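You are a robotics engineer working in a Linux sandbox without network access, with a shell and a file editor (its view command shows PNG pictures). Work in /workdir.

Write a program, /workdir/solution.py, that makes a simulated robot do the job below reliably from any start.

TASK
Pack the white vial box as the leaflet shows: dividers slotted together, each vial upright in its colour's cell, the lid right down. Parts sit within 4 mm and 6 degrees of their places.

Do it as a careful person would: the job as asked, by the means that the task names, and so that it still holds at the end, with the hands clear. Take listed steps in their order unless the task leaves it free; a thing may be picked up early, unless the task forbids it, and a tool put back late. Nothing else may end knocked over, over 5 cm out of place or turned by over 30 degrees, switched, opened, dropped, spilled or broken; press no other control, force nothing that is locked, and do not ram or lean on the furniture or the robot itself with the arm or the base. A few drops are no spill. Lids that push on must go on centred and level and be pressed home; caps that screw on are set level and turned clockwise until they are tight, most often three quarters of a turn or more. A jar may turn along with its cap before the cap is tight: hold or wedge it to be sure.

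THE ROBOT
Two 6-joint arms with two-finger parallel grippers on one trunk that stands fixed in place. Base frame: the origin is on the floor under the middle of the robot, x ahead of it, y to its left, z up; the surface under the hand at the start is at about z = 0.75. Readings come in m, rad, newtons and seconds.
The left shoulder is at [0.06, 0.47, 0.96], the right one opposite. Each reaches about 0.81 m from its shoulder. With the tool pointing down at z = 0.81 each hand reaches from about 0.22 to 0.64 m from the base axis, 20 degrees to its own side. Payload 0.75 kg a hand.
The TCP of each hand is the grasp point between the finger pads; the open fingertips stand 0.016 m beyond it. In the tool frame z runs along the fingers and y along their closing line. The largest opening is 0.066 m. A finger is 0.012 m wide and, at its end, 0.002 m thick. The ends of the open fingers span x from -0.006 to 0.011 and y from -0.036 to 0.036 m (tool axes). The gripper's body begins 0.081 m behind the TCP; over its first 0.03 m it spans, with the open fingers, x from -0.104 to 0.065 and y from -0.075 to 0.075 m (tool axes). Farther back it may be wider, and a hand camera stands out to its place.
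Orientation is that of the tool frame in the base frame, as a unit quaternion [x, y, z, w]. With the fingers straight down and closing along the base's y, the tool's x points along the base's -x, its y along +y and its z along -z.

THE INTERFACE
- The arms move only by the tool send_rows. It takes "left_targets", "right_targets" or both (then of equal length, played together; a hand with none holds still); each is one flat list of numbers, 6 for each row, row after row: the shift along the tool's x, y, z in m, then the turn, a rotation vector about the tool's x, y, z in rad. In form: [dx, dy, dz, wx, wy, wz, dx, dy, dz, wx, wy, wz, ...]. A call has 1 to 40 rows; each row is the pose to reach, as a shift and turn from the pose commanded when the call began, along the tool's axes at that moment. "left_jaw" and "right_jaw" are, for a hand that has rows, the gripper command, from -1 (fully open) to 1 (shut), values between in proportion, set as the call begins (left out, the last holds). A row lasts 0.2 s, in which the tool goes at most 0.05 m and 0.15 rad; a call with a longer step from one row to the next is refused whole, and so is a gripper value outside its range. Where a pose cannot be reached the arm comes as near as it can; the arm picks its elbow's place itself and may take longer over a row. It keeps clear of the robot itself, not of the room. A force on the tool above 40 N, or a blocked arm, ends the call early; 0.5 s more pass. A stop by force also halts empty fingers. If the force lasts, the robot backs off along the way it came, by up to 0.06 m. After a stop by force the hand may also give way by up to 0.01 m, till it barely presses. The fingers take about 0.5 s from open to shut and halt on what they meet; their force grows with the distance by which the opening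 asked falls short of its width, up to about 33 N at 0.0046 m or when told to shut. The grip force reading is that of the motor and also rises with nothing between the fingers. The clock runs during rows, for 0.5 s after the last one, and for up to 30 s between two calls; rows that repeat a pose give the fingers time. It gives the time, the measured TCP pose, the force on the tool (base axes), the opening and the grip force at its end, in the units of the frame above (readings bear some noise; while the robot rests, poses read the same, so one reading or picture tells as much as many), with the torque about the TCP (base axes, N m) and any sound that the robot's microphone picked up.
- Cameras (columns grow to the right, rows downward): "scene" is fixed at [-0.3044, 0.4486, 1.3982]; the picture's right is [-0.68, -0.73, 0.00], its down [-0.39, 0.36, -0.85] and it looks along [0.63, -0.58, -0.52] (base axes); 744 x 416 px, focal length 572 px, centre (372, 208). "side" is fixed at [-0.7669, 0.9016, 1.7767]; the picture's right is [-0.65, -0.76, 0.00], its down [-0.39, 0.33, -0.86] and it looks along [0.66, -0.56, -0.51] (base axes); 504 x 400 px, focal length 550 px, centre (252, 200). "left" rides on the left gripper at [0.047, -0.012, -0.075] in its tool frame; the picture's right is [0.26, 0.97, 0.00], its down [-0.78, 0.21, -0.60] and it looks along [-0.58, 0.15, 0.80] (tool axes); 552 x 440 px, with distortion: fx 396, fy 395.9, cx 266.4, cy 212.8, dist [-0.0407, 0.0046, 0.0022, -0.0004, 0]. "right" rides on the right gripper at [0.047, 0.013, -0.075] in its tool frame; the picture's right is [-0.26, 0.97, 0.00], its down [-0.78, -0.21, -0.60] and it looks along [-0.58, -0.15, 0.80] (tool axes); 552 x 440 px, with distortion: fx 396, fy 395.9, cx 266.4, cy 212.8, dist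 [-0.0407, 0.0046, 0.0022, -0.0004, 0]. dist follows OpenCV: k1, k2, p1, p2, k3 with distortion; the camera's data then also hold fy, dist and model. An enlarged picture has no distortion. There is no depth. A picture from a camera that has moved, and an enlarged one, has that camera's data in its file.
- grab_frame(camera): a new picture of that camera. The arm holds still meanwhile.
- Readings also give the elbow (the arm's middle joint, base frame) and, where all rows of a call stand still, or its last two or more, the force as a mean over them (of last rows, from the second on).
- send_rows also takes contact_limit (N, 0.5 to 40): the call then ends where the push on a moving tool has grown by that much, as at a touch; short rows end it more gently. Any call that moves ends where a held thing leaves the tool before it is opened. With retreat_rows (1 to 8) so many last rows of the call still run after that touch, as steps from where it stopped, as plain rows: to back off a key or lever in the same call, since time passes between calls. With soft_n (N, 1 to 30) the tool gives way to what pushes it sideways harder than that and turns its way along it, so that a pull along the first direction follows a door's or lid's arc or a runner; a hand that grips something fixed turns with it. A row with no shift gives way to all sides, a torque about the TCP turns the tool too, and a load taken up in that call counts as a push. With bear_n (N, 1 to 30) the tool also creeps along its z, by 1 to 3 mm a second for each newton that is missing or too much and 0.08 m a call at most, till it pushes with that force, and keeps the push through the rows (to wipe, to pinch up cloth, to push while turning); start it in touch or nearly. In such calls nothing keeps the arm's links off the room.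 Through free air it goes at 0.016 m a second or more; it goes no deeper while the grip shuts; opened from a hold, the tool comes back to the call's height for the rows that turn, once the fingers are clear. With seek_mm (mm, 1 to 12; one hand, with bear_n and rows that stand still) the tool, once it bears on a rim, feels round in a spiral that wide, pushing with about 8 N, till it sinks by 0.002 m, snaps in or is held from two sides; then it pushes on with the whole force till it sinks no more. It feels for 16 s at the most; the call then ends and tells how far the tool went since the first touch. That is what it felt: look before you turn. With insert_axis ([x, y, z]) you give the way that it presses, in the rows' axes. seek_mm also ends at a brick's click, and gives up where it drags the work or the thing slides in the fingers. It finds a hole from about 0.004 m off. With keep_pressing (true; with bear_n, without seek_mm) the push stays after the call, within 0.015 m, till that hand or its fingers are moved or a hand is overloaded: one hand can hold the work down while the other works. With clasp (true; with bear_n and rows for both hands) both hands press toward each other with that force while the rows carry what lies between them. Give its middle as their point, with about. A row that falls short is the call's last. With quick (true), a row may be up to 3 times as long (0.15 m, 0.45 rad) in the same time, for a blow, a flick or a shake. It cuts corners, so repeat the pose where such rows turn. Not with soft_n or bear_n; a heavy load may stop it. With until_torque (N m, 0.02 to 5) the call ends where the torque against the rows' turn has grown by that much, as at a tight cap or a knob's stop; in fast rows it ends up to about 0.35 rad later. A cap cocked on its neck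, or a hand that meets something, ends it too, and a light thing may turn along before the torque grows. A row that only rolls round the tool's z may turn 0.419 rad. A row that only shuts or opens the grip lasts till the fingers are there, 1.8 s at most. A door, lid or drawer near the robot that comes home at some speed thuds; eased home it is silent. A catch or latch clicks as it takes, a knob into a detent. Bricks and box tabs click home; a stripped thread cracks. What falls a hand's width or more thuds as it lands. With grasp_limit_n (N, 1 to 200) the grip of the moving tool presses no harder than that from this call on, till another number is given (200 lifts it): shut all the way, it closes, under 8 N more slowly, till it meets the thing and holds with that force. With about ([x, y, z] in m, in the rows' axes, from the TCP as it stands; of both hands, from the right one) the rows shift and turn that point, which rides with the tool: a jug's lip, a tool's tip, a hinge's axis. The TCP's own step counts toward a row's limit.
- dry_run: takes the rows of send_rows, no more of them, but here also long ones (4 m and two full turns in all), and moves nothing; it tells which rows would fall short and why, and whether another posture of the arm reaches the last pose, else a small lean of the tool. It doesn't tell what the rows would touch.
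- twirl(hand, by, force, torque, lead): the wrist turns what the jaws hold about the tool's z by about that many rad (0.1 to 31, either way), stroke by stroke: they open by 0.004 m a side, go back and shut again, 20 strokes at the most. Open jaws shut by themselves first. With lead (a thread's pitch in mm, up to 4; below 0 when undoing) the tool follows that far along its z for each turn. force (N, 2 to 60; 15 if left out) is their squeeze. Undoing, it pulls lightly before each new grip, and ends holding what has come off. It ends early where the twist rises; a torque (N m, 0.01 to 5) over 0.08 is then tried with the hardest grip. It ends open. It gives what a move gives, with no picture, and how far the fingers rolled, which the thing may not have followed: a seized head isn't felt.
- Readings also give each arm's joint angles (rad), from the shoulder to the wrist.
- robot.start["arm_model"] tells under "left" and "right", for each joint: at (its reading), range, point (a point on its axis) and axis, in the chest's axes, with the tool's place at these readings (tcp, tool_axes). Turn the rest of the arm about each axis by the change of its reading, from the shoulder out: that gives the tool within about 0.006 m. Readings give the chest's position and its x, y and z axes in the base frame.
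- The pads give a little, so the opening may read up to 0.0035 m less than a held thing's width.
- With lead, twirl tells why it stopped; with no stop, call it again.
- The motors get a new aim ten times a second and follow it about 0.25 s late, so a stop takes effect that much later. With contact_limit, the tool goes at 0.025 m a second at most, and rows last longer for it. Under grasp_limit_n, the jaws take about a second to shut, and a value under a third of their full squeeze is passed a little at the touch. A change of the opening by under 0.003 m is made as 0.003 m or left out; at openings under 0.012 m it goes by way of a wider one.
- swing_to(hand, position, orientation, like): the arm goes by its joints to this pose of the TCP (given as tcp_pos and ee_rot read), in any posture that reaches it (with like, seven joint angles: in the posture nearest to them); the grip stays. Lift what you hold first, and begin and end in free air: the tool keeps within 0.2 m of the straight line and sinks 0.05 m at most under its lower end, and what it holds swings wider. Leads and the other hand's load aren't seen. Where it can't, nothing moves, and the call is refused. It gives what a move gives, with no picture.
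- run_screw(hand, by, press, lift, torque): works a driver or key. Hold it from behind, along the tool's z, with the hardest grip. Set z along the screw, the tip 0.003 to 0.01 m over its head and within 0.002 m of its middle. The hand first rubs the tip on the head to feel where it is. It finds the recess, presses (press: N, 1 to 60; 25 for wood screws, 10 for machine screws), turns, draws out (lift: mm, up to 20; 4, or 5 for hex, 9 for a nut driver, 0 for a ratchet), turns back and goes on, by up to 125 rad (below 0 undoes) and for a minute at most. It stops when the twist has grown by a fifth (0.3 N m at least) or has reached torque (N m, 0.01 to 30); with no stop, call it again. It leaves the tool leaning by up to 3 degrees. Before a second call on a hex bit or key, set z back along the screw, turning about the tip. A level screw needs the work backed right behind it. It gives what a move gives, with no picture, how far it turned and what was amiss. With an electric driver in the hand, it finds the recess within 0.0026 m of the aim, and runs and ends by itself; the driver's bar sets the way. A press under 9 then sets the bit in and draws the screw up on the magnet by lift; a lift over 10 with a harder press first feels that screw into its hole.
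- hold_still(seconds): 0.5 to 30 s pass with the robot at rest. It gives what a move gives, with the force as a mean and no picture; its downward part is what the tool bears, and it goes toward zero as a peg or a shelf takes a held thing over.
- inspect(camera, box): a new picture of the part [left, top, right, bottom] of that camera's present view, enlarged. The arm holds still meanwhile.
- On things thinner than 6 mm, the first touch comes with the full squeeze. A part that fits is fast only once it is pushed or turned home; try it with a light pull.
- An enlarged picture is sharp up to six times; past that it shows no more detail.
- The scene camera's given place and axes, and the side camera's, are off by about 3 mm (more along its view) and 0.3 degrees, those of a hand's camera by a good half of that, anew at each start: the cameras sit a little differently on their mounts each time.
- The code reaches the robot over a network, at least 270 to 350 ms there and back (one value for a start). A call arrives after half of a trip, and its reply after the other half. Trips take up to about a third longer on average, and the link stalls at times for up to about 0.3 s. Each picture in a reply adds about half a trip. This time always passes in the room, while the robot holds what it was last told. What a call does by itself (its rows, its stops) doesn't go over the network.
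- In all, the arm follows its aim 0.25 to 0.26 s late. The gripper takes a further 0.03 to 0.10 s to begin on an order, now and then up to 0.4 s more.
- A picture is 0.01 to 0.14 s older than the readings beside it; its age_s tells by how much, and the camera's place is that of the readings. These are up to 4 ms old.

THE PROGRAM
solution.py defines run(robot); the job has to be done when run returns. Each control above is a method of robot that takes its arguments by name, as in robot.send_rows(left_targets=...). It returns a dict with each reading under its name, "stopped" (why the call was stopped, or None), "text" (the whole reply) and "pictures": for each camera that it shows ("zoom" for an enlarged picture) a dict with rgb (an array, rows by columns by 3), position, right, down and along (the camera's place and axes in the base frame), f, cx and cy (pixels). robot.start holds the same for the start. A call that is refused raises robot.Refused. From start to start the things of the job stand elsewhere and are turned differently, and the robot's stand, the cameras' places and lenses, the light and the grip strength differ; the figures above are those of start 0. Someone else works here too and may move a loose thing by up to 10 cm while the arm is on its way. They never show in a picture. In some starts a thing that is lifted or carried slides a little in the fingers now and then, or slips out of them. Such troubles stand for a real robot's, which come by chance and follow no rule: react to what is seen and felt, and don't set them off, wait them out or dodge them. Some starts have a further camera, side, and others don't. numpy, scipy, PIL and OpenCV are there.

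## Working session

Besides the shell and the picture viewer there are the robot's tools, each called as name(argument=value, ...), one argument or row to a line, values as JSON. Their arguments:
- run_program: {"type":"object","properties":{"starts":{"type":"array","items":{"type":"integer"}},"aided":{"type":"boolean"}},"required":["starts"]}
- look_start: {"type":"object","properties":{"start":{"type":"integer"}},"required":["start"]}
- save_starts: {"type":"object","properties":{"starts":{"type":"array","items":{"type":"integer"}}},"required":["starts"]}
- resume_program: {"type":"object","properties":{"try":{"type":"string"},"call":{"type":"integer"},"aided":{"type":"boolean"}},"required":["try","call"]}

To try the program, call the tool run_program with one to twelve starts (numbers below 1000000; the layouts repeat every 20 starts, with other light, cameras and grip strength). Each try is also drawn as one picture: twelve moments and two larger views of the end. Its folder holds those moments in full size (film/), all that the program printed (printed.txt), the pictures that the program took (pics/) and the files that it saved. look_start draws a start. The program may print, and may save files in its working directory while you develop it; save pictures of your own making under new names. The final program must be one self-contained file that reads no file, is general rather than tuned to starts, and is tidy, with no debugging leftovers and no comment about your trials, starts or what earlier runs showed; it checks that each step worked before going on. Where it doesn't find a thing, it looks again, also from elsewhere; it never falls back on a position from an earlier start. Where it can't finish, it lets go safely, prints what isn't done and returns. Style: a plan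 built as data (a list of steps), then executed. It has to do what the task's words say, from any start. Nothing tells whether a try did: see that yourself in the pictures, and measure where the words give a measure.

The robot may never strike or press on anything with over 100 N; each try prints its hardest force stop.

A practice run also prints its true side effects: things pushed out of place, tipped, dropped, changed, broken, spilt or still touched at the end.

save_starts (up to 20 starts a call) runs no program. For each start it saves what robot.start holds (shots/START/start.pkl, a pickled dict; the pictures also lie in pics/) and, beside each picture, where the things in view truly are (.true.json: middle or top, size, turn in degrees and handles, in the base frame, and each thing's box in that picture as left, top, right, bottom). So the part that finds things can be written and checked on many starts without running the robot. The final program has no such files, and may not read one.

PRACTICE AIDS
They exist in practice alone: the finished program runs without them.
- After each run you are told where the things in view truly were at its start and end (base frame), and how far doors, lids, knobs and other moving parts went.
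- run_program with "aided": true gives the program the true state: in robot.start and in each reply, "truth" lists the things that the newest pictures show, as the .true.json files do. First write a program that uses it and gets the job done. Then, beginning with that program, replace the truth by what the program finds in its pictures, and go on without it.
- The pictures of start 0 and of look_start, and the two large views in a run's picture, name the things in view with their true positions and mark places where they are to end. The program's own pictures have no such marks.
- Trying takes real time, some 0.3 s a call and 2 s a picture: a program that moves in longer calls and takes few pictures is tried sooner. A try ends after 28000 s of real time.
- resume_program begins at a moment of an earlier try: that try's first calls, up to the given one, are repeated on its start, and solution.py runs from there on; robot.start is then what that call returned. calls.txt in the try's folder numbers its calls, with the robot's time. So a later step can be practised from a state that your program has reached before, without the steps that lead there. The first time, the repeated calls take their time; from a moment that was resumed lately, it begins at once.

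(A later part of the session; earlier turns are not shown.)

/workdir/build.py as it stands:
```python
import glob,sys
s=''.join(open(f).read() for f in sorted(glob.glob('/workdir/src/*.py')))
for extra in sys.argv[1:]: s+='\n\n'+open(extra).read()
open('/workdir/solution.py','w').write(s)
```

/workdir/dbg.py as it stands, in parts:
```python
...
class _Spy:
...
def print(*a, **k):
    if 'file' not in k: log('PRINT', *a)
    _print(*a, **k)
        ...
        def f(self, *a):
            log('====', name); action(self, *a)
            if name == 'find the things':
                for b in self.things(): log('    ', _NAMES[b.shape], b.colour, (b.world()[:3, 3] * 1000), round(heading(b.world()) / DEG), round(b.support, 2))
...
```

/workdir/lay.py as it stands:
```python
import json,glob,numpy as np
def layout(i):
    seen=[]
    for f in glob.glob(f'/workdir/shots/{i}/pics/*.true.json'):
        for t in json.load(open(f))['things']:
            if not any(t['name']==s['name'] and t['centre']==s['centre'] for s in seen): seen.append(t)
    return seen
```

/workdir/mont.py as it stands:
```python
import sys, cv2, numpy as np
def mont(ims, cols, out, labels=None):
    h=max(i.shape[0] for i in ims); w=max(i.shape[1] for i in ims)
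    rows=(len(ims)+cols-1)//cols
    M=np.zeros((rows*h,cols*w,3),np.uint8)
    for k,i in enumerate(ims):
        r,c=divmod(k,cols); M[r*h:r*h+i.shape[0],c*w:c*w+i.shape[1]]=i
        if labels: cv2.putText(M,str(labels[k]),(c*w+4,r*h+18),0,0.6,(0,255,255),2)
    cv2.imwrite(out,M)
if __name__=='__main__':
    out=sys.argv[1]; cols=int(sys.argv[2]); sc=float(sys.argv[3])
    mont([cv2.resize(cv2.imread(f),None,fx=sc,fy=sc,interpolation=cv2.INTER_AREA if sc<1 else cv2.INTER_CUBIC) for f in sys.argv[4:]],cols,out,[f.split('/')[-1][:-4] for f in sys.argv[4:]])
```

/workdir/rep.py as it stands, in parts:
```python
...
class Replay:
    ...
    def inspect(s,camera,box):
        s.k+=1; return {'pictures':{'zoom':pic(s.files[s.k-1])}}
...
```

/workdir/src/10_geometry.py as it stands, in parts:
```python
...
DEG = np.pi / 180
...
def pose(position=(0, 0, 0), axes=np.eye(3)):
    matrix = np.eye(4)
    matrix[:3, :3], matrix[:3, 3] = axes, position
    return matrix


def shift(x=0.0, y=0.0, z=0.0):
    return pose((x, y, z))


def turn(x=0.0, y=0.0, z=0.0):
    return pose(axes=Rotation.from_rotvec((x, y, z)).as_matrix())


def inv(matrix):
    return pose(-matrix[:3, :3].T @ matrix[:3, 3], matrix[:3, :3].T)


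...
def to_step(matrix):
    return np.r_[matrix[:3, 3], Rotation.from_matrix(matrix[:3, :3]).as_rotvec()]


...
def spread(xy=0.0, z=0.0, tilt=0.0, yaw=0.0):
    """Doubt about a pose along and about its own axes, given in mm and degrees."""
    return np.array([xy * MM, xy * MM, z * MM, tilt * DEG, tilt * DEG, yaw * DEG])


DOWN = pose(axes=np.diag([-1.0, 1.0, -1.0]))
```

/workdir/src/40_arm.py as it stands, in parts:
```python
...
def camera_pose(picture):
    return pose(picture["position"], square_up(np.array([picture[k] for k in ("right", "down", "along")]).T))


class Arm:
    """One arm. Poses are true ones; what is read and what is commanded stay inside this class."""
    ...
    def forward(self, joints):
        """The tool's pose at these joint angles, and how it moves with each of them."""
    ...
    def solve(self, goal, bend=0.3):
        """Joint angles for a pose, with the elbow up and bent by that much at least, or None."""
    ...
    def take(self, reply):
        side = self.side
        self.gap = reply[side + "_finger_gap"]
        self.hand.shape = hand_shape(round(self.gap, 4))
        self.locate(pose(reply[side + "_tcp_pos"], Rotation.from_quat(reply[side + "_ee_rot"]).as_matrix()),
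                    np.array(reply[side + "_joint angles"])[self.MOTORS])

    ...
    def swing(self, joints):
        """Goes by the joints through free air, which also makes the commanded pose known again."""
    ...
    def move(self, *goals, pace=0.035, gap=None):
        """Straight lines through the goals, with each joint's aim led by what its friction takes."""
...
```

```bash
cd /workdir && cat src/20_shapes.py src/35_finding.py; cat dbg.py; cat t4.py
```

```text
# ---------------------------------------------------------------- shapes of the things

class Shape:
    """Straight edges to look for, and convex solids that hide what lies behind them. Built in mm."""

    def __init__(self):
        self.edges, self.solids, self.vertices = [], [], np.zeros((0, 3))

    def line(self, start, end, bright=(0, 0, 0), kind="", facing=None):
        """An edge; bright points to its lighter side, and it counts only as seen from facing."""
        start, end = np.array(start, float) * MM, np.array(end, float) * MM
        count = max(1, round(np.linalg.norm(end - start) / (4 * MM)))
        for k in range(count):
            self.edges.append((start + (end - start) * (k + 0.5) / count, (end - start) * 0.42 / count,
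                               np.array(bright, float), np.zeros(3) if facing is None else unit(facing), kind))

    def frame(self, half_x, half_y, z, outward=0, upward=0, kind="", facing=None):
        """A level rectangle of edges; facing is (outward, upward) for each of its sides."""
        for nx, ny in ((1, 0), (-1, 0), (0, 1), (0, -1)):
            middle, along = np.array([nx * half_x, ny * half_y, z]), np.array([ny * half_x, nx * half_y, 0])
            self.line(middle - along, middle + along, (nx * outward, ny * outward, upward), kind + "xy"[ny != 0],
                      None if facing is None else (nx * facing[0], ny * facing[0], facing[1]))

    def solid(self, corners):
        hull = ConvexHull(np.array(corners, float) * MM)
        self.solids.append(np.unique(hull.equations.round(7), axis=0))
        self.vertices = np.concatenate([self.vertices, hull.points])
        self.span = np.array([self.vertices.min(0), self.vertices.max(0)])
        self.corners = np.array(list(itertools.product(*self.span.T)))

    def block(self, xs, ys, zs):
        self.solid(list(itertools.product(xs, ys, zs)))

    def outline(self, eye):
        """Points on the edges, half the stretch that each stands for, its lighter side and its kind."""
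        if not hasattr(self, "table"):
            self.table = [np.array(column) for column in zip(*self.edges)]
        points, along, bright, facing, kind = self.table
        keep = ((unit(eye - points) * facing).sum(1) > 0) | ~facing.any(1)
        return points[keep], along[keep], bright[keep], kind[keep]


class Box(Shape):
    """The open box. Its origin is under the middle of its floor, and its label looks along -y."""

    INNER, NECK, OUTER = (53, 26), (55.1, 28.1), (58, 30.9)
    FLOOR, SHOULDER, TOP, HALF = 3.1, 34, 56, OUTER
    FRAMES = ((54, 27, TOP), (*OUTER, 0))

    def __init__(self):
        super().__init__()
        (ix, iy), (nx, ny), (ox, oy), top, bevel = self.INNER, self.NECK, self.OUTER, self.TOP, self.TOP - 2.05
        self.frame(ix, iy, top, outward=1, kind="rim")
        self.frame(ix + 0.9, iy + 0.9, top, kind="rim")
        self.frame(nx, ny, bevel, kind="rim")
        self.frame(nx, ny, self.SHOULDER, outward=1, kind="neck")
        self.frame(ox, oy, self.SHOULDER, kind="outside")
        self.frame(ox, oy, 0, kind="outside")
        self.frame(ix, iy, self.SHOULDER, upward=-1, kind="inside")
        self.frame(ix, iy, self.FLOOR, kind="inside")
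        for a, b in itertools.product((1, -1), repeat=2):
            self.line((a * nx, b * ny, self.SHOULDER), (a * nx, b * ny, bevel), kind="neck")
            self.line((a * ox, b * oy, 0), (a * ox, b * oy, self.SHOULDER), kind="outside")
        for a in (1, -1):
            wall = ((0, 0), (0, top), (0.9, top), (2.1, bevel), (2.1, 0))
            self.solid([(a * (ix + out), y, z) for y in (-ny, ny) for out, z in wall])
            self.solid([(x, a * (iy + out), z) for x in (-nx, nx) for out, z in wall])
            self.block((a * ix, a * ox), (-oy, oy), (0, self.SHOULDER))
            self.block((-ox, ox), (a * iy, a * oy), (0, self.SHOULDER))
            self.line((a * 40.1, -31, 6.8), (a * 40.1, -31, 27), (a, 0, 0), "label", (0, -1, 0))
        self.line((-40.1, -31, 6.8), (40.1, -31, 6.8), (0, 0, -1), "label", (0, -1, 0))
        self.line((-40.1, -31, 27), (40.1, -31, 27), (0, 0, 1), "label", (0, -1, 0))


class Divider(Shape):
    """A card that stands on its origin, along x. The long one has slots up, a short one its slot down."""

    HEIGHT, HALF_THICK, SLOT = 50, 1.05, 1.4

    def __init__(self, half, slots_up):
        super().__init__()
        self.half = half * MM
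        top, thick, slot = self.HEIGHT, self.HALF_THICK, self.SLOT
        rim = [(half, 0), (half, top - 1.5), (half - 1.5, top)]
        for x in slots_up:
            rim += [(x + slot + 2.4, top), (x + slot, top - 3), (x + slot, 24.6),
                    (x - slot, 24.6), (x - slot, top - 3), (x - slot - 2.4, top)]
        rim += [(1.5 - half, top), (-half, top - 1.5), (-half, 0)]
        if not slots_up:
            rim += [(-slot, 0), (-slot, 25.3), (slot, 25.3), (slot, 0)]
        for (xa, za), (xb, zb) in zip(rim, rim[1:] + rim[:1]):
            upper = min(za, zb) >= top - 3
            for side in (1, -1):
                self.line((xa, side * thick, za), (xb, side * thick, zb), (0, -side * upper, upper * 0.2),
                          "top" if upper else "side")
        cuts, faces = [half + slot, *(slots_up or [0]), -half - slot], (-thick, thick)
        if slots_up:
            self.block((-half, half), faces, (0, 24.6))
        else:
            self.block((1.5 - half, half - 1.5), faces, (25.3, top))
        for right, left in zip(cuts, cuts[1:]):
            self.block((left + slot, right - slot), faces, (0, top - 3))
            self.block((left + slot + 2.4, right - slot - 2.4), faces, (0, top))


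class Holder(Shape):
    """The plate with a pair of rails for each divider: x, y and half the rails' length."""

    SEATS = ((-20, -10, 30), (-66, -75, 15.9), (0, -75, 15.9), (66, -75, 15.9))
    HALF, TOP = (100, 110), 5
    FRAMES = ((*HALF, TOP),)

    def __init__(self):
        super().__init__()
        self.block(*((-half, half) for half in self.HALF), (0, self.TOP - 0.6))
        self.frame(*self.HALF, self.TOP - 0.5, outward=1, kind="plate")
        for (x, y, half), side in itertools.product(self.SEATS, (1, -1)):
            near, far, top = y + side * 1.5, y + side * 6.4, self.TOP + 13.3
            self.block((x - half, x + half), (near, far), (self.TOP, top))
            for across, z in ((near, top), (far, top), (far, self.TOP)):
                self.line((x - half, across, z), (x + half, across, z), kind="rail")


class Stand(Shape):
    """The block with holes that the vials stand in."""

    HALF, TOP, FLOOR = (100, 60), 22, 4
    FRAMES = ((*HALF, TOP),)
    HOLES = np.array(list(itertools.product((-75, -25, 25, 75), (-32, 32)))) * MM

    def __init__(self):
        super().__init__()
        x, y = self.HALF
        self.block((-x, x), (-y, y), (0, self.TOP))
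        self.frame(x, y, self.TOP, kind="top")
        self.frame(x, y, 0, kind="foot")


class Lid(Shape):
    """The lid, with its origin in the middle of its open side."""

    HALF, TOP = (58, 30.9), 51.1
    FRAMES = ((*HALF, TOP + 4), (*HALF, 4))

    def __init__(self):
        super().__init__()
        (x, y), top = self.HALF, self.TOP
        self.block((-x, x), (-y, y), (0, top))
        self.frame(x, y, top, kind="top")
        self.frame(x, y, 0, kind="foot")
        self.frame(44.38, 20.38, top + 0.1, outward=1, kind="print", facing=(0, 1))
        self.frame(43.62, 19.62, top + 0.1, outward=-1, kind="print", facing=(0, 1))
        for a, b in itertools.product((1, -1), repeat=2):
            self.line((a * x, b * y, 0), (a * x, b * y, top), kind="corner")


class Vial(Shape):
    """A vial that stands on its origin. Its edges are rings, and its flanks as the eye sees them."""

    RADIUS, CAP, HEIGHT = 11.2, 10.25, 78
    RINGS = ((4, 78.05, -1, "cap"), (9.5, 78, 0, "cap"), (CAP, 77.1, 0, "cap"), (CAP, 69.5, 0, "cap"),
             (RADIUS, 55.8, 0, "label"), (RADIUS, 19.5, 0, "label"), (11, 1.5, 0, "foot"))
    FLANKS = ((11, (5, 9, 13, 17), "foot"), (RADIUS, range(22, 55, 4), "label"), (CAP, (72, 75), "cap"))

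    def __init__(self):
        super().__init__()
        angles = np.linspace(0, 2 * np.pi, 20, endpoint=False)
        around = np.c_[np.cos(angles), np.sin(angles), 0 * angles]
        for profile in (((11, 1), (11, 60), (8, 66)), ((self.CAP, 69.5), (self.CAP, 77.1), (9.5, 78))):
            self.solid(np.concatenate([around * radius + UP * z for radius, z in profile]))
        for (radius, z, bright, kind), out in itertools.product(self.RINGS, around):
            self.edges.append(((out * radius + UP * z) * MM, np.cross(UP, out) * radius * 0.09 * MM,
                               out * bright, np.zeros(3), kind))

    def outline(self, eye):
        flanks = []
        for (radius, heights, kind), side in itertools.product(self.FLANKS, (1, -1)):
            angle = np.arctan2(eye[1], eye[0]) + side * np.arccos(min(1, radius * MM / np.hypot(*eye[:2])))
            flanks += [(np.array([radius * np.cos(angle), radius * np.sin(angle), z]) * MM, UP * 1.5 * MM,
                        np.zeros(3), kind) for z in heights]
        return [np.concatenate([ring, flank]) for ring, flank in zip(super().outline(eye), zip(*flanks))]


class Hand(Shape):
    """The fingers at an opening and the gripper's body, in the tool frame."""

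    TIP, PAD = 15.6, 3.4

    def __init__(self, gap):
        super().__init__()
        self.fingers = []
        for side in (1, -1):
            tip, middle, root = (self.section(gap / MM, side, z) for z in (self.TIP, -20, -60))
            self.solid(tip + root)
            self.fingers.append(np.array(tip + root) * MM)
            for _ in range(3):
                self.line(tip[0], tip[1], (0, -side, 0))
            self.line(tip[0], middle[0], (-1, 0, 0))
            self.line(tip[2], middle[2], (0, side, 1))
            self.block((-30, 30), (side * (gap / MM / 2 + 3), side * (gap / MM / 2 + 42)), (-81, -43))
        self.block((-104, 30), (-75, 75), (-150, -81))

    @classmethod
    def section(cls, gap, side, z):
        """The corners of a finger's cross-section."""
        up = (cls.TIP - z) / 35
        back, front = -1.45 - 12.3 * up, 8.25 + 7 * up
        inner, outer = side * (gap / 2 + 3.3 * up), side * (gap / 2 + 2.3 + 15.4 * up)
        return [(back, inner, z), (front, inner, z), (front, outer, z), (back, outer, z)]


BOX, HOLDER, STAND, LID, VIAL = Box(), Holder(), Stand(), Lid(), Vial()
LONG, SHORT = Divider(52.5, (27, 0, -27)), Divider(25.5, ())
hand_shape = functools.cache(Hand)


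# ---------------------------------------------------------------- first guesses at where things are

HUES = {"red": 0, "yellow": 48, "green": 135, "blue": 220}


def on_bench(points):
    return (points[..., 0] > 0.17) & (points[..., 0] < 0.62) & (np.abs(points[..., 1]) < 0.6)


def hue_of(colour):
    red, green, blue = np.moveaxis(np.asarray(colour), -1, 0)
    return np.arctan2(np.sqrt(3) * (green - blue), 2 * red - green - blue)


def saturation(colour):
    return (colour.max(-1) - colour.min(-1)) / (colour.max(-1) + 0.12)


def colour_name(colour):
    return min(HUES, key=lambda name: abs(wrap(hue_of(colour) - HUES[name] * DEG)))


def grid_points(frame, pitch, count):
    line = (np.arange(count) - (count - 1) / 2) * pitch
    return apply(frame, np.stack([*np.meshgrid(line, line), np.zeros((count, count))], -1))


def peaks(score, floor, apart):
    """Rows and columns of the local maxima above a floor."""
    return zip(*np.nonzero((score > floor) & (score >= cv2.dilate(score, np.ones((apart, apart), np.uint8)))))


def sides(view, frame, pitch, size, half):
    """For each point of the frame's plane, how well the sides of a rectangle about it lie on clean edges."""
    tone, clear = (view.flatten(image, frame, pitch, size) for image in (view.tone, view.clear))
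    slopes = [cv2.Sobel(tone, -1, 1 - axis, axis, ksize=1) for axis in (0, 1)]
    total, reach = 0, [round(length * MM / pitch) for length in half]
    for axis, stretch in ((0, np.array((0, 1))), (1, np.array((1, 0)))):
        power = cv2.transform(cv2.blur(slopes[axis], 1 + 8 * stretch) ** 2, np.ones((1, 3)) / 3)
        clutter = cv2.transform(cv2.blur(slopes[1 - axis] ** 2, 1 + 8 * stretch), np.ones((1, 3)) / 3)
        strength = np.where(clear > 0.99, power / (power + 6 * clutter + 0.05 ** 2), 0.2).astype(np.float32)
        strength = cv2.dilate(strength, np.ones(1 + 2 * stretch, np.uint8))
        side = np.sqrt(cv2.blur(strength, 1 + 2 * reach[1 - axis] * stretch).clip(0))
        total = total + np.roll(side, reach[axis], 1 - axis) + np.roll(side, -reach[axis], 1 - axis)
    total[:reach[1]] = total[-reach[1]:] = total[:, :reach[0]] = total[:, -reach[0]:] = 0
    return total


def rectangles(view, shape, count, near=None):
    """Upright poses of the shape at which its level rectangles best meet the picture's edges."""
    pitch, size, yaws = 2 * MM, 280, np.arange(0, 180, 4) * DEG
    middle = view.on_plane(view.size * (0.5, 0.33), TABLE)
    if near is not None:
        size, yaws, middle = max(shape.HALF) + 60, heading(near) + np.arange(-9, 10, 3) * DEG, near[:3, 3]
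    found = []
    for yaw in yaws:
        frame = shift(*middle[:2], TABLE) @ turn(z=yaw)
        score = sum(sides(view, frame @ shift(z=z * MM), pitch, size, half) for *half, z in shape.FRAMES)
        for row, column in peaks(score, score.max() * 0.8, 9):
            found.append((score[row, column], frame @ shift(*(np.array([column, row]) - (size - 1) / 2) * pitch)))
    places = [place for _, place in sorted(found, key=lambda item: -item[0]) if on_bench(place[:3, 3])]
    return distinct(places)[:count]


def distinct(places):
    kept = []
    for place in places[:200]:
        if not any(np.linalg.norm((place - other)[:2, 3]) < 8 * MM
                   and abs(wrap(heading(place) - heading(other), np.pi)) < 9 * DEG for other in kept):
            kept.append(place)
    return kept


def caps(view, height=TABLE + 0.08):
    """The colour and place of each cap that shows: a coloured ring round a white disc."""
    pitch, size = 1 * MM, 700
    frame = shift(*view.on_plane(view.size * (0.5, 0.33), height))
    colour = view.flatten(view.colour * view.clear[..., None], frame, pitch, size)
    vivid = cv2.GaussianBlur(saturation(colour), (0, 0), 1)
    around = np.rint([(7 * np.sin(angle), 7 * np.cos(angle)) for angle in np.arange(10) * np.pi / 5]).astype(int)
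    score = np.min([np.roll(vivid, offset, (0, 1)) for offset in around], 0) - vivid
    points = grid_points(frame, pitch, size)
    score = cv2.GaussianBlur(score, (0, 0), 1) * on_bench(points) * (colour.min(2) > 0.45)
    return [(colour_name(colour[tuple((at + around).T % size)].mean(0)), points[at])
            for at in peaks(score, 0.1, 15)]


def colours_at(view, body, points):
    """The colours that the view shows at those of a body's points that the fingers leave free."""
    pixels = view.pixels(apply(body.world(), points))[None]
    return view.sample(view.colour, pixels)[view.sample(view.clear, pixels) * view.inside(pixels) > 0.99]


def label_showing(views, box, side=-1):
    """How much of the orange label the views show on one long side of the box; 1 for a whole one."""
    points = np.array(list(itertools.product(range(-36, 37, 8), (31 * side,), (9, 17, 25)))) * MM
    colours = [colours_at(view, box, points) for view in views
               if apply(inv(box.world()), view.world()[:3, 3])[1] * side > 0.05]
    orange = [(np.abs(hue_of(seen) - 24 * DEG) < 14 * DEG) & (saturation(seen) > 0.4) for seen in colours]
    return sum(part.sum() for part in orange) / len(points)


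def print_showing(views, lid):
    """In what share of the views that show it the lid's top is blank at its margin and printed in the middle."""
    margin = np.array([(x, y, LID.TOP) for x in range(-52, 53, 8) for y in (-25, 25)]) * MM
    middle = np.array([(x, y, LID.TOP) for x in range(-34, 35, 1) for y in range(-12, 13, 2)]) * MM
    votes = []
    for view in views:
        blank, inked = (colours_at(view, lid, points).mean(1) for points in (margin, middle))
        if len(blank) > len(margin) / 2 and len(inked):
            white = np.median(blank)
            votes.append(white > 0.6 and np.percentile(blank, 8) > 0.88 * white
                         and np.percentile(inked, 3) < 0.9 * np.median(inked) and np.median(inked) > 0.9 * white)
    return sum(votes) / max(len(votes), 1)


def evidence(*bodies):
    """The support of fitted bodies, marked down where few edges showed."""
    return sum(body.support * body.samples for body in bodies) / (sum(body.samples for body in bodies) + 20)


def matches(shape, view, doubt, count=3, near=None):
    """Bodies of that shape fitted to a view from the likely places; with near, only from those about there."""
    bodies = [Body(shape, guess) for guess in rectangles(view, shape, count, near)]
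    for body in bodies:
        fit([view], {body: doubt}, tries=32)
    return bodies


def stands(view):
    """Stands fitted to a view from the poses that put the most caps over holes, each with that count."""
    points = np.array([point for _, point in caps(view)]).reshape(-1, 3)
    guesses = {}
    for (a, b), hole in itertools.product(itertools.combinations(points, 2), STAND.HOLES):
        if abs(np.linalg.norm(b - a) - 0.05) < 0.006:
            place = shift(*a[:2], TABLE) @ turn(z=np.arctan2(*(b - a)[1::-1])) @ shift(*-hole)
            misses = np.linalg.norm(apply(inv(place), points)[:, None, :2] - STAND.HOLES, axis=2).min(1)
            guesses[tuple(np.rint(place[:2, 3] / 0.01))] = (np.clip(1.5 - misses / 0.01, 0, 1).sum(), place)
    found = [(Body(STAND, place), count) for count, place in sorted(guesses.values(), key=lambda g: -g[0])[:4]]
    for body, _ in found:
        fit([view], {body: spread(4, 10, 3, 3)}, tries=32)
    return found
# ---- development only: logs and overlays
import pickle, time
np.set_printoptions(precision=1, suppress=True, linewidth=200)
_LOG = open('log.txt', 'w'); _S = spread(1, 1, 1, 1); _N = [0]; _T = {'t': 0, 'truth': None, 'calls': 0}
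def log(*a): print(f"[{_T['calls']:3d} {_T['t']:5.0f}]", *a, file=_LOG, flush=True)
_NAMES = {BOX: 'box', HOLDER: 'holder', STAND: 'stand', LID: 'lid', VIAL: 'vial', LONG: 'long', SHORT: 'short'}
def _draw(view, probes):
    im = np.clip(view.rgb[..., ::-1] * 170. / np.percentile(view.rgb, 90), 0, 255).astype(np.uint8).copy()
    for p in probes:
        if p.view is view:
            for u, h in zip(p.pixels * 16, p.hits):
                cv2.circle(im, (int(u[0]), int(u[1])), 22, (0, 255, 0) if h > .4 else (0, 0, 255), -1, cv2.LINE_AA, 4)
    return im
_fit = fit
def fit(*a, **k):
    _T['probes'] = _fit(*a, **k); return _T['probes']
_observe = Handler.observe
def observe(self, arm, doubts, *a, **k):
    before = {b: b.place.copy() for b in doubts}
    state = [(_NAMES[b.shape], b.world(), b.colour, 'hand' if self.carrier(b) else _NAMES.get(b.parent and b.parent.shape), doubts.get(b)) for b in self.things()]
    view = _observe(self, arm, doubts, *a, **k); _N[0] += 1
    cv2.imwrite(f'o{_N[0]:02d}.jpg', _draw(view, _T['probes']))
    pickle.dump(dict(state=state, hand=view.hand.place, mount=view.mount, gap=arm.gap, f=view.f, centre=view.centre, call=_T['calls']), open(f'o{_N[0]:02d}.pkl', 'wb'))
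    log(f'o{_N[0]:02d}', arm.side)
    for b in doubts:
        log('    ', _NAMES[b.shape], 'HELD' * bool(self.carrier(b)), to_step(inv(before[b]) @ b.place) / _S, f'sup {b.support:.2f} n {b.samples:.0f} sd', np.sqrt(np.diag(b.variance)) / _S)
    return view
Handler.observe = observe
_sv = Packer.sight_vial
def sight_vial(self, arm, vial):
    before = vial.place.copy(); _sv(self, arm, vial); _N[0] += 1
    cv2.imwrite(f'o{_N[0]:02d}.jpg', _draw(_T['probes'][0].view, _T['probes']))
    log(f'o{_N[0]:02d}', arm.side, 'vial', to_step(inv(before) @ vial.place) / _S, f'sup {vial.support:.2f} n {vial.samples:.0f}', 'tilt', round(lean(arm.place @ DOWN) / DEG), 'at', vial.place[:3, 3] * 1000)
Packer.sight_vial = sight_vial
_glide = Arm.glide
def glide(self, goal, point=(0, 0, 0), *a, **k):
    m = _glide(self, goal, point, *a, **k)
    log('  glide z', round(apply(self.place, point)[2] * 1000 - 750, 1), 'miss', m / MM, 'rot', to_step(inv(self.place) @ goal)[3:] / DEG, 'F', np.array(_T['last'][self.side + '_ft_force'])); return m
Arm.glide = glide
_grip = Arm.grip
def grip(self, gap, *a, **k):
    _grip(self, gap, *a, **k); log('  grip', round(gap * 1000, 1), '->', round(self.gap * 1000, 2), _T['last'][self.side + '_grasp_force'])
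Arm.grip = grip
_move = Arm.move
def move(self, *goals, **k):
    _move(self, *goals, **k); log('  move', (goals[-1][:3, 3] * 1000).round(), 'miss', (goals[-1] - self.place)[:3, 3] / MM, to_step(inv(self.place) @ goals[-1])[3:] / DEG, 'gap', round(self.gap * 1000, 2))
Arm.move = move
class _Spy:
    def __init__(s, r): s.r = r; s.start = r.start; s.Refused = r.Refused
    def __getattr__(s, n):
        def call(**k):
            r = getattr(s.r, n)(**k); _T['calls'] += 1; _T['t'] = r.get('time_s', _T['t'])
            if 'left_ft_force' in r: _T['last'] = r
            if r.get('stopped'): log('STOPPED', r['stopped'])
            for line in r['text'].splitlines():
                if any(w in line.lower() for w in ('sound', 'click', 'thud', 'heard')): log('SOUND', line[:200])
            return r
        return call
_run = run; _print = print
def print(*a, **k):
    if 'file' not in k: log('PRINT', *a)
    _print(*a, **k)
_make_plan = make_plan
def make_plan():
    def wrap_(name, action):
        def f(self, *a):
            log('====', name); action(self, *a)
            if name == 'find the things':
                for b in self.things(): log('    ', _NAMES[b.shape], b.colour, (b.world()[:3, 3] * 1000), round(heading(b.world()) / DEG), round(b.support, 2))
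        return f
    return [(n, wrap_(n, a), args) for n, a, args in _make_plan()]
def run(robot):
    _run(_Spy(robot)); log('cpu', time.process_time())
from rep import *
import re
for s,shot in ((2,2),(22,None)):
    files=sorted(glob.glob(f'runs/026_start{s}/pics/*zoom.json'))
    print(s,len(files),[os.path.basename(f) for f in files[:2]], os.listdir(f'runs/026_start{s}/pics')[:0])
    if shot is None: continue
    a=Arm(Replay(shot),'right')
    print(to_step(a.given_mount)[:3]*1000)
    L=[l for l in open(f'runs/026_start{s}/log.txt') if 'PEEK' in l][:8]
    for l in L:
        call=int(l[1:4]); q=np.array(re.findall(r'-?\d+\.\d*',l.split('q')[1]),float)/1000
        f=[f for f in files if int(os.path.basename(f)[:3])==call+1]
        if not f: print('nofile',call); continue
        c=json.load(open(f[0])); h=campose(c)@inv(a.given_mount)
        print(call,to_step(inv(a.forward(q)[0])@h)/S,(a.refine(h,q)-q)*1000,c['age_s'])
print(open(files[0]).read())
print(open('shots/2/pics/000_right.json').read())
st=pickle.load(open('shots/2/start.pkl','rb')); print(st['right_tcp_pos'],st['right_ee_rot'],{k:v for k,v in st['pictures']['right'].items() if k!='rgb'})
```

```bash
cd /workdir && cat > x5.py <<'EOF'
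def run(robot):
    np.set_printoptions(precision=2, suppress=True, linewidth=200)
    S = spread(1, 1, 1, 1)
    def rd(r, side='right'): return pose(r[side + "_tcp_pos"], Rotation.from_quat(r[side + "_ee_rot"]).as_matrix())
    arm = Arm(robot, 'right')
    print('start', to_step(arm.given_mount) / S)
    m0 = arm.given_mount
    r = robot.grab_frame(camera='right'); print('grab keys', list(r)); 
    print('grab vs start pic', to_step(inv(camera_pose(robot.start['pictures']['right'])) @ camera_pose(r['pictures']['right'])) / S)
    r = robot.hold_still(seconds=1); print('hold', to_step(inv(rd(robot.start)) @ rd(r)) / S)
    p = robot.grab_frame(camera='right')['pictures']['right']; print('mount after hold', to_step(inv(m0) @ inv(rd(r)) @ camera_pose(p)) / S)
    for goal in (shift(0.35, -0.15, 0.95) @ DOWN, shift(0.4, -0.1, 0.9) @ turn(z=1) @ DOWN, shift(0.3, -0.3, 0.9) @ turn(z=-1) @ DOWN):
        arm.swing(arm.solve(goal))
        arm.move(shift(0.01, 0.02, -0.03) @ goal)
        a = arm.read.copy()
        r = robot.send_rows(right_targets=[0] * 6); print('pics in send', list(r.get('pictures', {})), 'drift', to_step(inv(a) @ rd(r)) / S)
        if 'right' in r.get('pictures', {}): print('   same reply', to_step(inv(m0) @ inv(rd(r)) @ camera_pose(r['pictures']['right'])) / S)
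        z = robot.inspect(camera='right', box=[100, 100, 300, 260]); print('   inspect keys', list(z)); p = z['pictures']['zoom']
        print('   zoom', to_step(inv(m0) @ inv(rd(r)) @ camera_pose(p)) / S)
        r2 = robot.send_rows(right_targets=[0] * 6); print('   drift', to_step(inv(rd(r)) @ rd(r2)) / S, 'zoom vs later', to_step(inv(m0) @ inv(rd(r2)) @ camera_pose(p)) / S)
        arm.take(r2)
        print('   fk vs read', to_step(inv(arm.forward(np.array(r2['right_joint angles'])[arm.MOTORS])[0]) @ rd(r2)) / S)
EOF
python3 build.py x5.py
```

```text
(no output)
```

run_program(
  starts=[2,22,11],
)

```text
start 2: the program ran to its end; ended at 22 s after 18 calls; force stops 0; side effects: none; picture: runs/029_start2/film.png
truly, at the start (base frame, m): white vial box middle [0.371, -0.168, 0.778], turned -75.0 degrees; long card divider middle [0.322, -0.368, 0.78], turned -93.0 degrees; short card divider middle [0.26, -0.319, 0.78], turned -93.0 degrees; short card divider middle [0.257, -0.385, 0.78], turned -93.0 degrees; short card divider middle [0.254, -0.451, 0.78], turned -93.0 degrees; white box lid middle [0.431, -0.38, 0.78], turned -105.0 degrees; red sealed vial middle [0.372, 0.115, 0.793], turned -90.0 degrees; red sealed vial middle [0.308, 0.065, 0.793], turned -90.0 degrees; yellow sealed vial middle [0.308, 0.165, 0.793], turned -90.0 degrees; yellow sealed vial middle [0.355, -0.023, 0.789], turned 152.0 degrees; green sealed vial middle [0.216, -0.067, 0.789], turned 136.0 degrees; green sealed vial middle [0.372, 0.165, 0.793], turned -90.0 degrees; blue sealed vial middle [0.372, 0.065, 0.793], turned -90.0 degrees; blue sealed vial middle [0.308, 0.115, 0.793], turned -90.0 degrees; headspace cap middle [0.555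, -0.36, 0.821], turned -90.0 degrees; headspace cap middle [0.563, -0.412, 0.821], turned -90.0 degrees
truly, at the end (base frame, m): white vial box middle [0.371, -0.168, 0.778], turned -75.0 degrees; long card divider middle [0.322, -0.368, 0.78], turned -93.0 degrees; short card divider middle [0.26, -0.319, 0.78], turned -93.0 degrees; short card divider middle [0.257, -0.385, 0.78], turned -93.0 degrees; short card divider middle [0.254, -0.451, 0.78], turned -93.0 degrees; white box lid middle [0.431, -0.38, 0.78], turned -105.0 degrees; red sealed vial middle [0.372, 0.115, 0.793], turned -90.0 degrees; red sealed vial middle [0.308, 0.065, 0.793], turned -90.0 degrees; yellow sealed vial middle [0.308, 0.165, 0.793], turned -90.0 degrees; yellow sealed vial middle [0.355, -0.023, 0.789], turned 152.0 degrees; green sealed vial middle [0.216, -0.067, 0.789], turned 136.0 degrees; green sealed vial middle [0.372, 0.165, 0.793], turned -90.0 degrees; blue sealed vial middle [0.372, 0.065, 0.793], turned -90.0 degrees; blue sealed vial middle [0.308, 0.115, 0.793], turned -90.0 degrees; divider holder middle [0.332, -0.389, 0.759], turned -93.0 degrees; vial cap middle [0.554, -0.3, 0.782], turned -90.0 degrees
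start [ 45.46  13.52 -75.49 -25.68 -33.46 100.78]
grab keys ['stopped', 'text', 'taken', 'pictures']
grab vs start pic [-0.22  0.02 -0.11  0.05 -0.09 -0.08]
hold [ 0.2  -0.3  -0.09  0.11  0.    0.  ]
mount after hold [ 0.07  0.14 -0.05  0.06 -0.01 -0.02]
pics in send [] drift [-0.3  0.5  0.   0.   0.   0. ]
   inspect keys ['stopped', 'text', '2.73 times; it has an f, cx and cy of its own', 'pictures']
   zoom [-0.25 -0.12  0.04  0.1   0.05 -0.03]
   drift [-0.1   0.2  -0.1  -0.11  0.    0.  ] zoom vs later [-0.32 -0.26  0.09  0.07 -0.04 -0.09]
   fk vs read [ 0.23 -0.11  0.11 -0.03  0.04 -0.  ]
pics in send [] drift [-1.25  0.09 -0.2  -0.15 -0.21  0.1 ]
   inspect keys ['stopped', 'text', '2.73 times; it has an f, cx and cy of its own', 'pictures']
   zoom [-1.8   0.09  0.27  0.11 -0.01 -0.07]
   drift [-0.22  0.02  0.    0.    0.    0.  ] zoom vs later [-1.88 -0.08  0.15  0.11 -0.01 -0.07]
   fk vs read [ 0.41  0.   -0.16 -0.11  0.07  0.01]
pics in send [] drift [ 0.26  0.52  0.5  -0.    0.    0.1 ]
   inspect keys ['stopped', 'text', '2.73 times; it has an f, cx and cy of its own', 'pictures']
   zoom [ 0.05 -1.36 -0.91 -0.03  0.1  -0.08]
   drift [-0.16  0.25 -0.   -0.05 -0.1   0.  ] zoom vs later [-0.13 -1.3  -0.95  0.05  0.04 -0.13]
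   fk vs read [-0.36  0.07  0.09  0.02 -0.    0.11]

start 22: the program ran to its end; ended at 19 s after 18 calls; force stops 0; side effects: none; picture: runs/029_start22/film.png
truly, at the start (base frame, m): white vial box middle [0.371, -0.168, 0.778], turned -75.0 degrees; long card divider middle [0.322, -0.369, 0.78], turned -93.0 degrees; short card divider middle [0.26, -0.32, 0.78], turned -93.0 degrees; short card divider middle [0.257, -0.385, 0.78], turned -93.0 degrees; short card divider middle [0.253, -0.451, 0.78], turned -93.0 degrees; white box lid middle [0.431, -0.38, 0.78], turned -105.0 degrees; red sealed vial middle [0.372, 0.115, 0.793], turned -90.0 degrees; red sealed vial middle [0.308, 0.065, 0.793], turned -90.0 degrees; yellow sealed vial middle [0.308, 0.165, 0.793], turned -90.0 degrees; yellow sealed vial middle [0.355, -0.023, 0.789], turned 152.0 degrees; green sealed vial middle [0.216, -0.067, 0.789], turned 136.0 degrees; green sealed vial middle [0.372, 0.165, 0.793], turned -90.0 degrees; blue sealed vial middle [0.372, 0.065, 0.793], turned -90.0 degrees; blue sealed vial middle [0.308, 0.115, 0.793], turned -90.0 degrees; vial stand middle [0.34, 0.09, 0.761], turned -90.0 degrees; vial box leaflet middle [0.574, 0.084, 0.883], turned -99.0 degrees
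truly, at the end (base frame, m): white vial box middle [0.371, -0.168, 0.778], turned -75.0 degrees; long card divider middle [0.322, -0.369, 0.78], turned -93.0 degrees; short card divider middle [0.26, -0.32, 0.78], turned -93.0 degrees; short card divider middle [0.257, -0.385, 0.78], turned -93.0 degrees; short card divider middle [0.253, -0.451, 0.78], turned -93.0 degrees; white box lid middle [0.431, -0.38, 0.78], turned -105.0 degrees; red sealed vial middle [0.372, 0.115, 0.793], turned -90.0 degrees; red sealed vial middle [0.308, 0.065, 0.793], turned -90.0 degrees; yellow sealed vial middle [0.308, 0.165, 0.793], turned -90.0 degrees; yellow sealed vial middle [0.355, -0.023, 0.789], turned 152.0 degrees; green sealed vial middle [0.216, -0.067, 0.789], turned 136.0 degrees; green sealed vial middle [0.372, 0.165, 0.793], turned -90.0 degrees; blue sealed vial middle [0.372, 0.065, 0.793], turned -90.0 degrees; blue sealed vial middle [0.308, 0.115, 0.793], turned -90.0 degrees; divider holder middle [0.331, -0.389, 0.759], turned -93.0 degrees; vial cap middle [0.554, -0.301, 0.782], turned -90.0 degrees
start [ 47.43  13.73 -75.63 -25.67 -33.31 100.71]
grab keys ['stopped', 'text', 'taken', 'pictures']
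grab vs start pic [ 0.12  0.06  0.04  0.    0.   -0.01]
hold [ 0.2   0.2  -0.1  -0.11  0.11 -0.12]
mount after hold [ 0.14 -0.12  0.06 -0.05 -0.11  0.04]
pics in send [] drift [-0.4   0.7   0.6  -0.11 -0.    0.11]
   inspect keys ['stopped', 'text', '2.73 times; it has an f, cx and cy of its own', 'pictures']
   zoom [ 0.03 -0.38  0.2  -0.02 -0.02 -0.04]
   drift [-0.1  0.2  0.   0.   0.   0. ] zoom vs later [-0.19 -0.42  0.17 -0.02 -0.02 -0.04]
   fk vs read [ 0.12 -0.08  0.3   0.04  0.02  0.03]
pics in send [] drift [-0.53  0.1   0.    0.    0.   -0.1 ]
   inspect keys ['stopped', 'text', '2.73 times; it has an f, cx and cy of its own', 'pictures']
   zoom [ 0.5   0.73  1.2  -0.08 -0.08  0.09]
   drift [-0.47  0.19  0.   -0.05 -0.16 -0.  ] zoom vs later [ 0.31  0.61  0.97  0.06 -0.15  0.04]
   fk vs read [-0.13 -0.49 -0.43 -0.04 -0.13 -0.09]
pics in send [] drift [ 0.2   0.61  0.1  -0.1   0.05 -0.  ]
   inspect keys ['stopped', 'text', '2.73 times; it has an f, cx and cy of its own', 'pictures']
   zoom [-1.11 -1.05 -0.7  -0.11 -0.03  0.03]
   drift [ 0.06  0.28 -0.2   0.    0.    0.  ] zoom vs later [-1.36 -1.06 -0.47 -0.11 -0.03  0.03]
   fk vs read [-0.26 -0.34  0.27  0.14  0.07  0.08]

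start 11: the program ran to its end; ended at 21 s after 18 calls; force stops 0; side effects: none; picture: runs/029_start11/film.png
truly, at the start (base frame, m): white vial box middle [0.471, -0.011, 0.778], turned -96.0 degrees; long card divider middle [0.414, -0.227, 0.78], turned -98.0 degrees; short card divider middle [0.357, -0.172, 0.78], turned -98.0 degrees; short card divider middle [0.347, -0.237, 0.78], turned -98.0 degrees; short card divider middle [0.338, -0.302, 0.78], turned -98.0 degrees; white box lid middle [0.547, -0.18, 0.779], turned 35.0 degrees; red sealed vial middle [0.472, 0.265, 0.793], turned -90.0 degrees; red sealed vial middle [0.408, 0.215, 0.793], turned -90.0 degrees; yellow sealed vial middle [0.408, 0.315, 0.793], turned -90.0 degrees; yellow sealed vial middle [0.472, 0.165, 0.793], turned -90.0 degrees; green sealed vial middle [0.436, 0.124, 0.789], turned -113.0 degrees; green sealed vial middle [0.475, 0.44, 0.789], turned 3.0 degrees; blue sealed vial middle [0.472, 0.215, 0.793], turned -90.0 degrees; blue sealed vial middle [0.408, 0.265, 0.793], turned -90.0 degrees; divider holder middle [0.421, -0.248, 0.759], turned -98.0 degrees; vial stand middle [0.44, 0.24, 0.761], turned -90.0 degrees
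truly, at the end (base frame, m): white vial box middle [0.471, -0.011, 0.778], turned -96.0 degrees; long card divider middle [0.414, -0.227, 0.78], turned -98.0 degrees; short card divider middle [0.357, -0.172, 0.78], turned -98.0 degrees; short card divider middle [0.347, -0.237, 0.78], turned -98.0 degrees; short card divider middle [0.338, -0.302, 0.78], turned -98.0 degrees; white box lid middle [0.547, -0.18, 0.779], turned 35.0 degrees; red sealed vial middle [0.472, 0.265, 0.793], turned -90.0 degrees; red sealed vial middle [0.408, 0.215, 0.793], turned -90.0 degrees; yellow sealed vial middle [0.408, 0.315, 0.793], turned -90.0 degrees; yellow sealed vial middle [0.472, 0.165, 0.793], turned -90.0 degrees; green sealed vial middle [0.436, 0.124, 0.789], turned -113.0 degrees; green sealed vial middle [0.475, 0.44, 0.789], turned 3.0 degrees; blue sealed vial middle [0.472, 0.215, 0.793], turned -90.0 degrees; blue sealed vial middle [0.408, 0.265, 0.793], turned -90.0 degrees; divider holder middle [0.421, -0.248, 0.759], turned -98.0 degrees; headspace cap middle [0.655, -0.314, 0.821], turned -90.0 degrees
start [ 46.82  13.72 -75.32 -25.6  -33.29 100.82]
grab keys ['stopped', 'text', 'taken', 'pictures']
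grab vs start pic [ 0.32 -0.04  0.09 -0.01  0.09  0.05]
hold [-0.2   0.5   0.09 -0.11 -0.   -0.  ]
mount after hold [ 0.2   0.05  0.19 -0.04  0.04  0.03]
pics in send [] drift [-0.5   1.    0.1  -0.11 -0.11 -0.  ]
   inspect keys ['stopped', 'text', '2.73 times; it has an f, cx and cy of its own', 'pictures']
   zoom [ 0.45 -0.15 -0.09  0.02 -0.06  0.02]
   drift [-0.2  0.3 -0.1  0.   0.   0. ] zoom vs later [ 0.11 -0.3  -0.08  0.02 -0.06  0.02]
   fk vs read [-0.08 -0.13 -0.06  0.02  0.07  0.07]
pics in send [] drift [-0.5  -0.04 -0.1   0.    0.    0.  ]
   inspect keys ['stopped', 'text', '2.73 times; it has an f, cx and cy of its own', 'pictures']
   zoom [-0.41  0.82  0.75 -0.09  0.03  0.11]
   drift [-0.41 -0.09  0.2   0.06 -0.1   0.  ] zoom vs later [-0.46  0.77  0.35  0.02  0.05  0.12]
   fk vs read [-0.23  0.23  0.39  0.04  0.03 -0.02]
pics in send [] drift [0.07 0.64 0.3  0.   0.   0.  ]
   inspect keys ['stopped', 'text', '2.73 times; it has an f, cx and cy of its own', 'pictures']
   zoom [-0.73 -0.73 -0.94 -0.03 -0.   -0.02]
   drift [ 0.14  0.33 -0.2  -0.1   0.05 -0.  ] zoom vs later [-0.91 -0.79 -0.65 -0.11 -0.07 -0.07]
   fk vs read [-0.06 -0.16  0.32  0.02 -0.    0.07]
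```

```bash
cd /workdir && cat rep.py dev.py && cat > t5.py <<'EOF'
from rep import *
np.set_printoptions(precision=2, suppress=True, linewidth=200)
for side in ('right','left'):
    G=[];F=[]
    for s in range(20):
        a=Arm(Replay(s),side)
        G.append(a.given_mount);F.append(a.mount)
    ref=G[0]
    g=np.array([np.r_[m[:3,3]*1000,to_step(inv(ref)@m)[3:]/DEG] for m in G]); f=np.array([np.r_[m[:3,3]*1000,to_step(inv(ref)@m)[3:]/DEG] for m in F])
    print(side,'given mean',g.mean(0),'sd',g.std(0)); print('      found mean',f.mean(0),'sd',f.std(0))
    if side=='right':
        for s in range(20): print(s,g[s],f[s])
EOF
python3 t5.py
```

```text
# offline replay of survey data (runs 015/016) + truth
from dev import *
import pickle,glob
from lay import layout
STANDS={2:(.34,.09),10:(.34,.24),12:(.39,.19),16:(.34,.24)}
def truth(i):
    L=layout(i); T={}
    def P(t,z): return shift(*t['centre'][:2],z)@turn(z=t['yaw']*DEG)
    for t in L:
        n=t['name']
        if n=='white vial box': T['box']=P(t,.75)
        if n.startswith('long'): T['long']=P(t,.755); T['holder']=P(t,.75)@shift(.02,.01)
        if n=='white box lid': T['lid']=P(t,t['centre'][2]-.0255); T['lidtilt']=t['tilt']
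        if n=='vial stand': T['stand']=P(t,.75)
        if 'sealed' in n: T.setdefault('vials',[]).append((n.split()[0],np.array(t['centre'])))
    if 'stand' not in T: T['stand']=shift(*STANDS[i],.75)@turn(z=-np.pi/2)
    return T
class Replay:
    def __init__(s,i):
        s.start=pickle.load(open(f'/workdir/shots/{i}/start.pkl','rb'))
        s.files=sorted(glob.glob(f'/workdir/runs/01[56]_start{i}/pics/*zoom.png')); s.k=0
    def inspect(s,camera,box):
        s.k+=1; return {'pictures':{'zoom':pic(s.files[s.k-1])}}
ORDER='LRRRRRRRRLLLLLLL'
def views(i,arms=None):
    r=Replay(i); A={'L':Arm(r,'left'),'R':Arm(r,'right')}; V=[]
    for a in A.values():
        if hasattr(a,'find_fingers'): a.find_fingers()
    for h,f in zip(ORDER,r.files):
        a=A[h]; q=a.solve(campose(pic(f))@inv(a.given_mount),0.0)
        if q is not None: a.joints=q
        V.append(a.look())
    return A,V
def calibrated(i):
    A,V=views(i); found,box,stand=pickle.load(open(f'/workdir/v/cal{i}.pkl','rb'))
    for a,f in zip(A.values(),found*Calibration.DOUBT): a.offset,a.mount=f[:6],turn(*f[6:])@a.plain_mount
    return A,[v.arm.rebase(v) for v in V],Body(BOX,box),Body(STAND,stand)
S=spread(1,1,1,1)
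def err(T,b):
    e=to_step(inv(T)@b.world())/S; return f'{np.hypot(*e[:2]):.0f},{wrap(e[5],180):.0f}'
import glob,json,cv2,numpy as np,sys,os
np.set_printoptions(precision=2,suppress=True,linewidth=200)
def load_src(upto='99'):
    g={}
    for f in sorted(glob.glob('/workdir/src/*.py')):
        if os.path.basename(f)[:2]<=upto: exec(compile(open(f).read(),f,'exec'),g)
    return g
G=load_src(); globals().update({k:v for k,v in G.items() if not k.startswith('__')})
from mont import mont
def pic(path):
    c=json.load(open(path[:-4]+'.json')); c['rgb']=cv2.imread(path)[...,::-1].copy(); return c
def campose(c): return pose(c['position'],square_up(np.array([c['right'],c['down'],c['along']]).T))
def draw(view,probes,sc=1):
    im=cv2.resize(np.clip(view.rgb[...,::-1]*1.0*150/np.percentile(view.rgb,80),0,255).astype(np.uint8),None,fx=sc,fy=sc,interpolation=cv2.INTER_CUBIC)
    for p in probes:
        if p.view is not view: continue
        for u,h in zip(p.pixels,p.hits):
            u=((u+.5)*sc-.5)*16
            cv2.circle(im,(int(u[0]),int(u[1])),20,(0,255,0) if h>.4 else (0,0,255),-1,cv2.LINE_AA,4)
    return im
right given mean [ 46.82  12.88 -75.45  -0.09  -0.06  -0.04] sd [1.08 0.78 0.15 0.06 0.05 0.07]
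      found mean [ 46.95  12.   -75.71  -0.09  -0.07  -0.01] sd [1.02 1.04 1.64 0.05 0.05 0.06]
0 [ 46.15  13.02 -75.26   0.     0.     0.  ] [ 46.63  12.86 -77.54   0.02  -0.01   0.03]
1 [ 48.38  13.08 -75.35  -0.15  -0.15   0.1 ] [ 46.22  12.27 -73.97  -0.15  -0.13   0.02]
2 [ 45.46  13.52 -75.49  -0.17  -0.11  -0.08] [ 46.97  13.04 -78.16  -0.15  -0.12  -0.02]
3 [ 45.48  12.6  -75.71  -0.14  -0.04   0.08] [ 46.87  10.25 -75.45  -0.16  -0.07   0.13]
4 [ 45.49  11.81 -75.59  -0.1   -0.03  -0.1 ] [ 47.03  11.73 -76.43  -0.1   -0.04  -0.04]
5 [ 48.12  13.5  -75.31  -0.17  -0.02  -0.04] [ 47.98  10.86 -76.05  -0.17  -0.05  -0.03]
6 [ 46.38  13.64 -75.23  -0.14  -0.09  -0.05] [ 47.03  10.95 -74.87  -0.12  -0.11   0.05]
7 [ 47.21  11.43 -75.41  -0.03  -0.    -0.02] [ 48.94  12.68 -75.16  -0.03  -0.01  -0.01]
8 [ 47.71  13.84 -75.39  -0.12   0.08  -0.08] [ 47.4   10.   -74.37  -0.1    0.06   0.03]
9 [ 46.8   13.82 -75.59  -0.02  -0.11  -0.03] [ 46.09  11.17 -75.61  -0.03  -0.11  -0.08]
10 [ 48.05  13.32 -75.58  -0.04  -0.07   0.01] [ 47.59  13.49 -73.45  -0.05  -0.06  -0.05]
11 [ 46.82  13.72 -75.32  -0.    -0.08  -0.07] [ 45.77  12.54 -75.5   -0.02  -0.08  -0.03]
12 [ 47.96  11.93 -75.42  -0.07  -0.1   -0.1 ] [ 46.78  12.57 -77.21  -0.06  -0.12  -0.01]
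13 [ 46.3   13.53 -75.34  -0.03  -0.12  -0.02] [ 45.43  13.95 -75.84  -0.05  -0.11  -0.01]
14 [ 45.66  12.22 -75.59  -0.14  -0.03  -0.09] [ 49.15  11.7  -79.99  -0.15  -0.04  -0.04]
15 [ 45.72  12.87 -75.79  -0.14  -0.08   0.05] [ 47.11  10.82 -75.46  -0.12  -0.08   0.07]
16 [ 45.9   13.02 -75.31  -0.16  -0.09  -0.04] [ 47.39  12.84 -75.98  -0.15  -0.08  -0.08]
17 [ 48.06  12.48 -75.49  -0.11  -0.04   0.01] [ 46.24  12.23 -73.45  -0.11  -0.03  -0.02]
18 [ 48.73  13.04 -75.36  -0.11  -0.06  -0.09] [ 47.46  11.63 -76.61  -0.11  -0.08  -0.06]
19 [ 46.07  11.22 -75.39  -0.05  -0.09  -0.22] [ 44.85  12.41 -73.19  -0.04  -0.1   -0.13]
left given mean [ 46.85 -12.3  -76.13  -0.02  -0.03  -0.05] sd [0.72 0.72 0.19 0.05 0.06 0.07]
      found mean [ 46.92 -12.52 -75.77  -0.02  -0.03  -0.04] sd [1.4  0.98 1.66 0.05 0.06 0.07]
```

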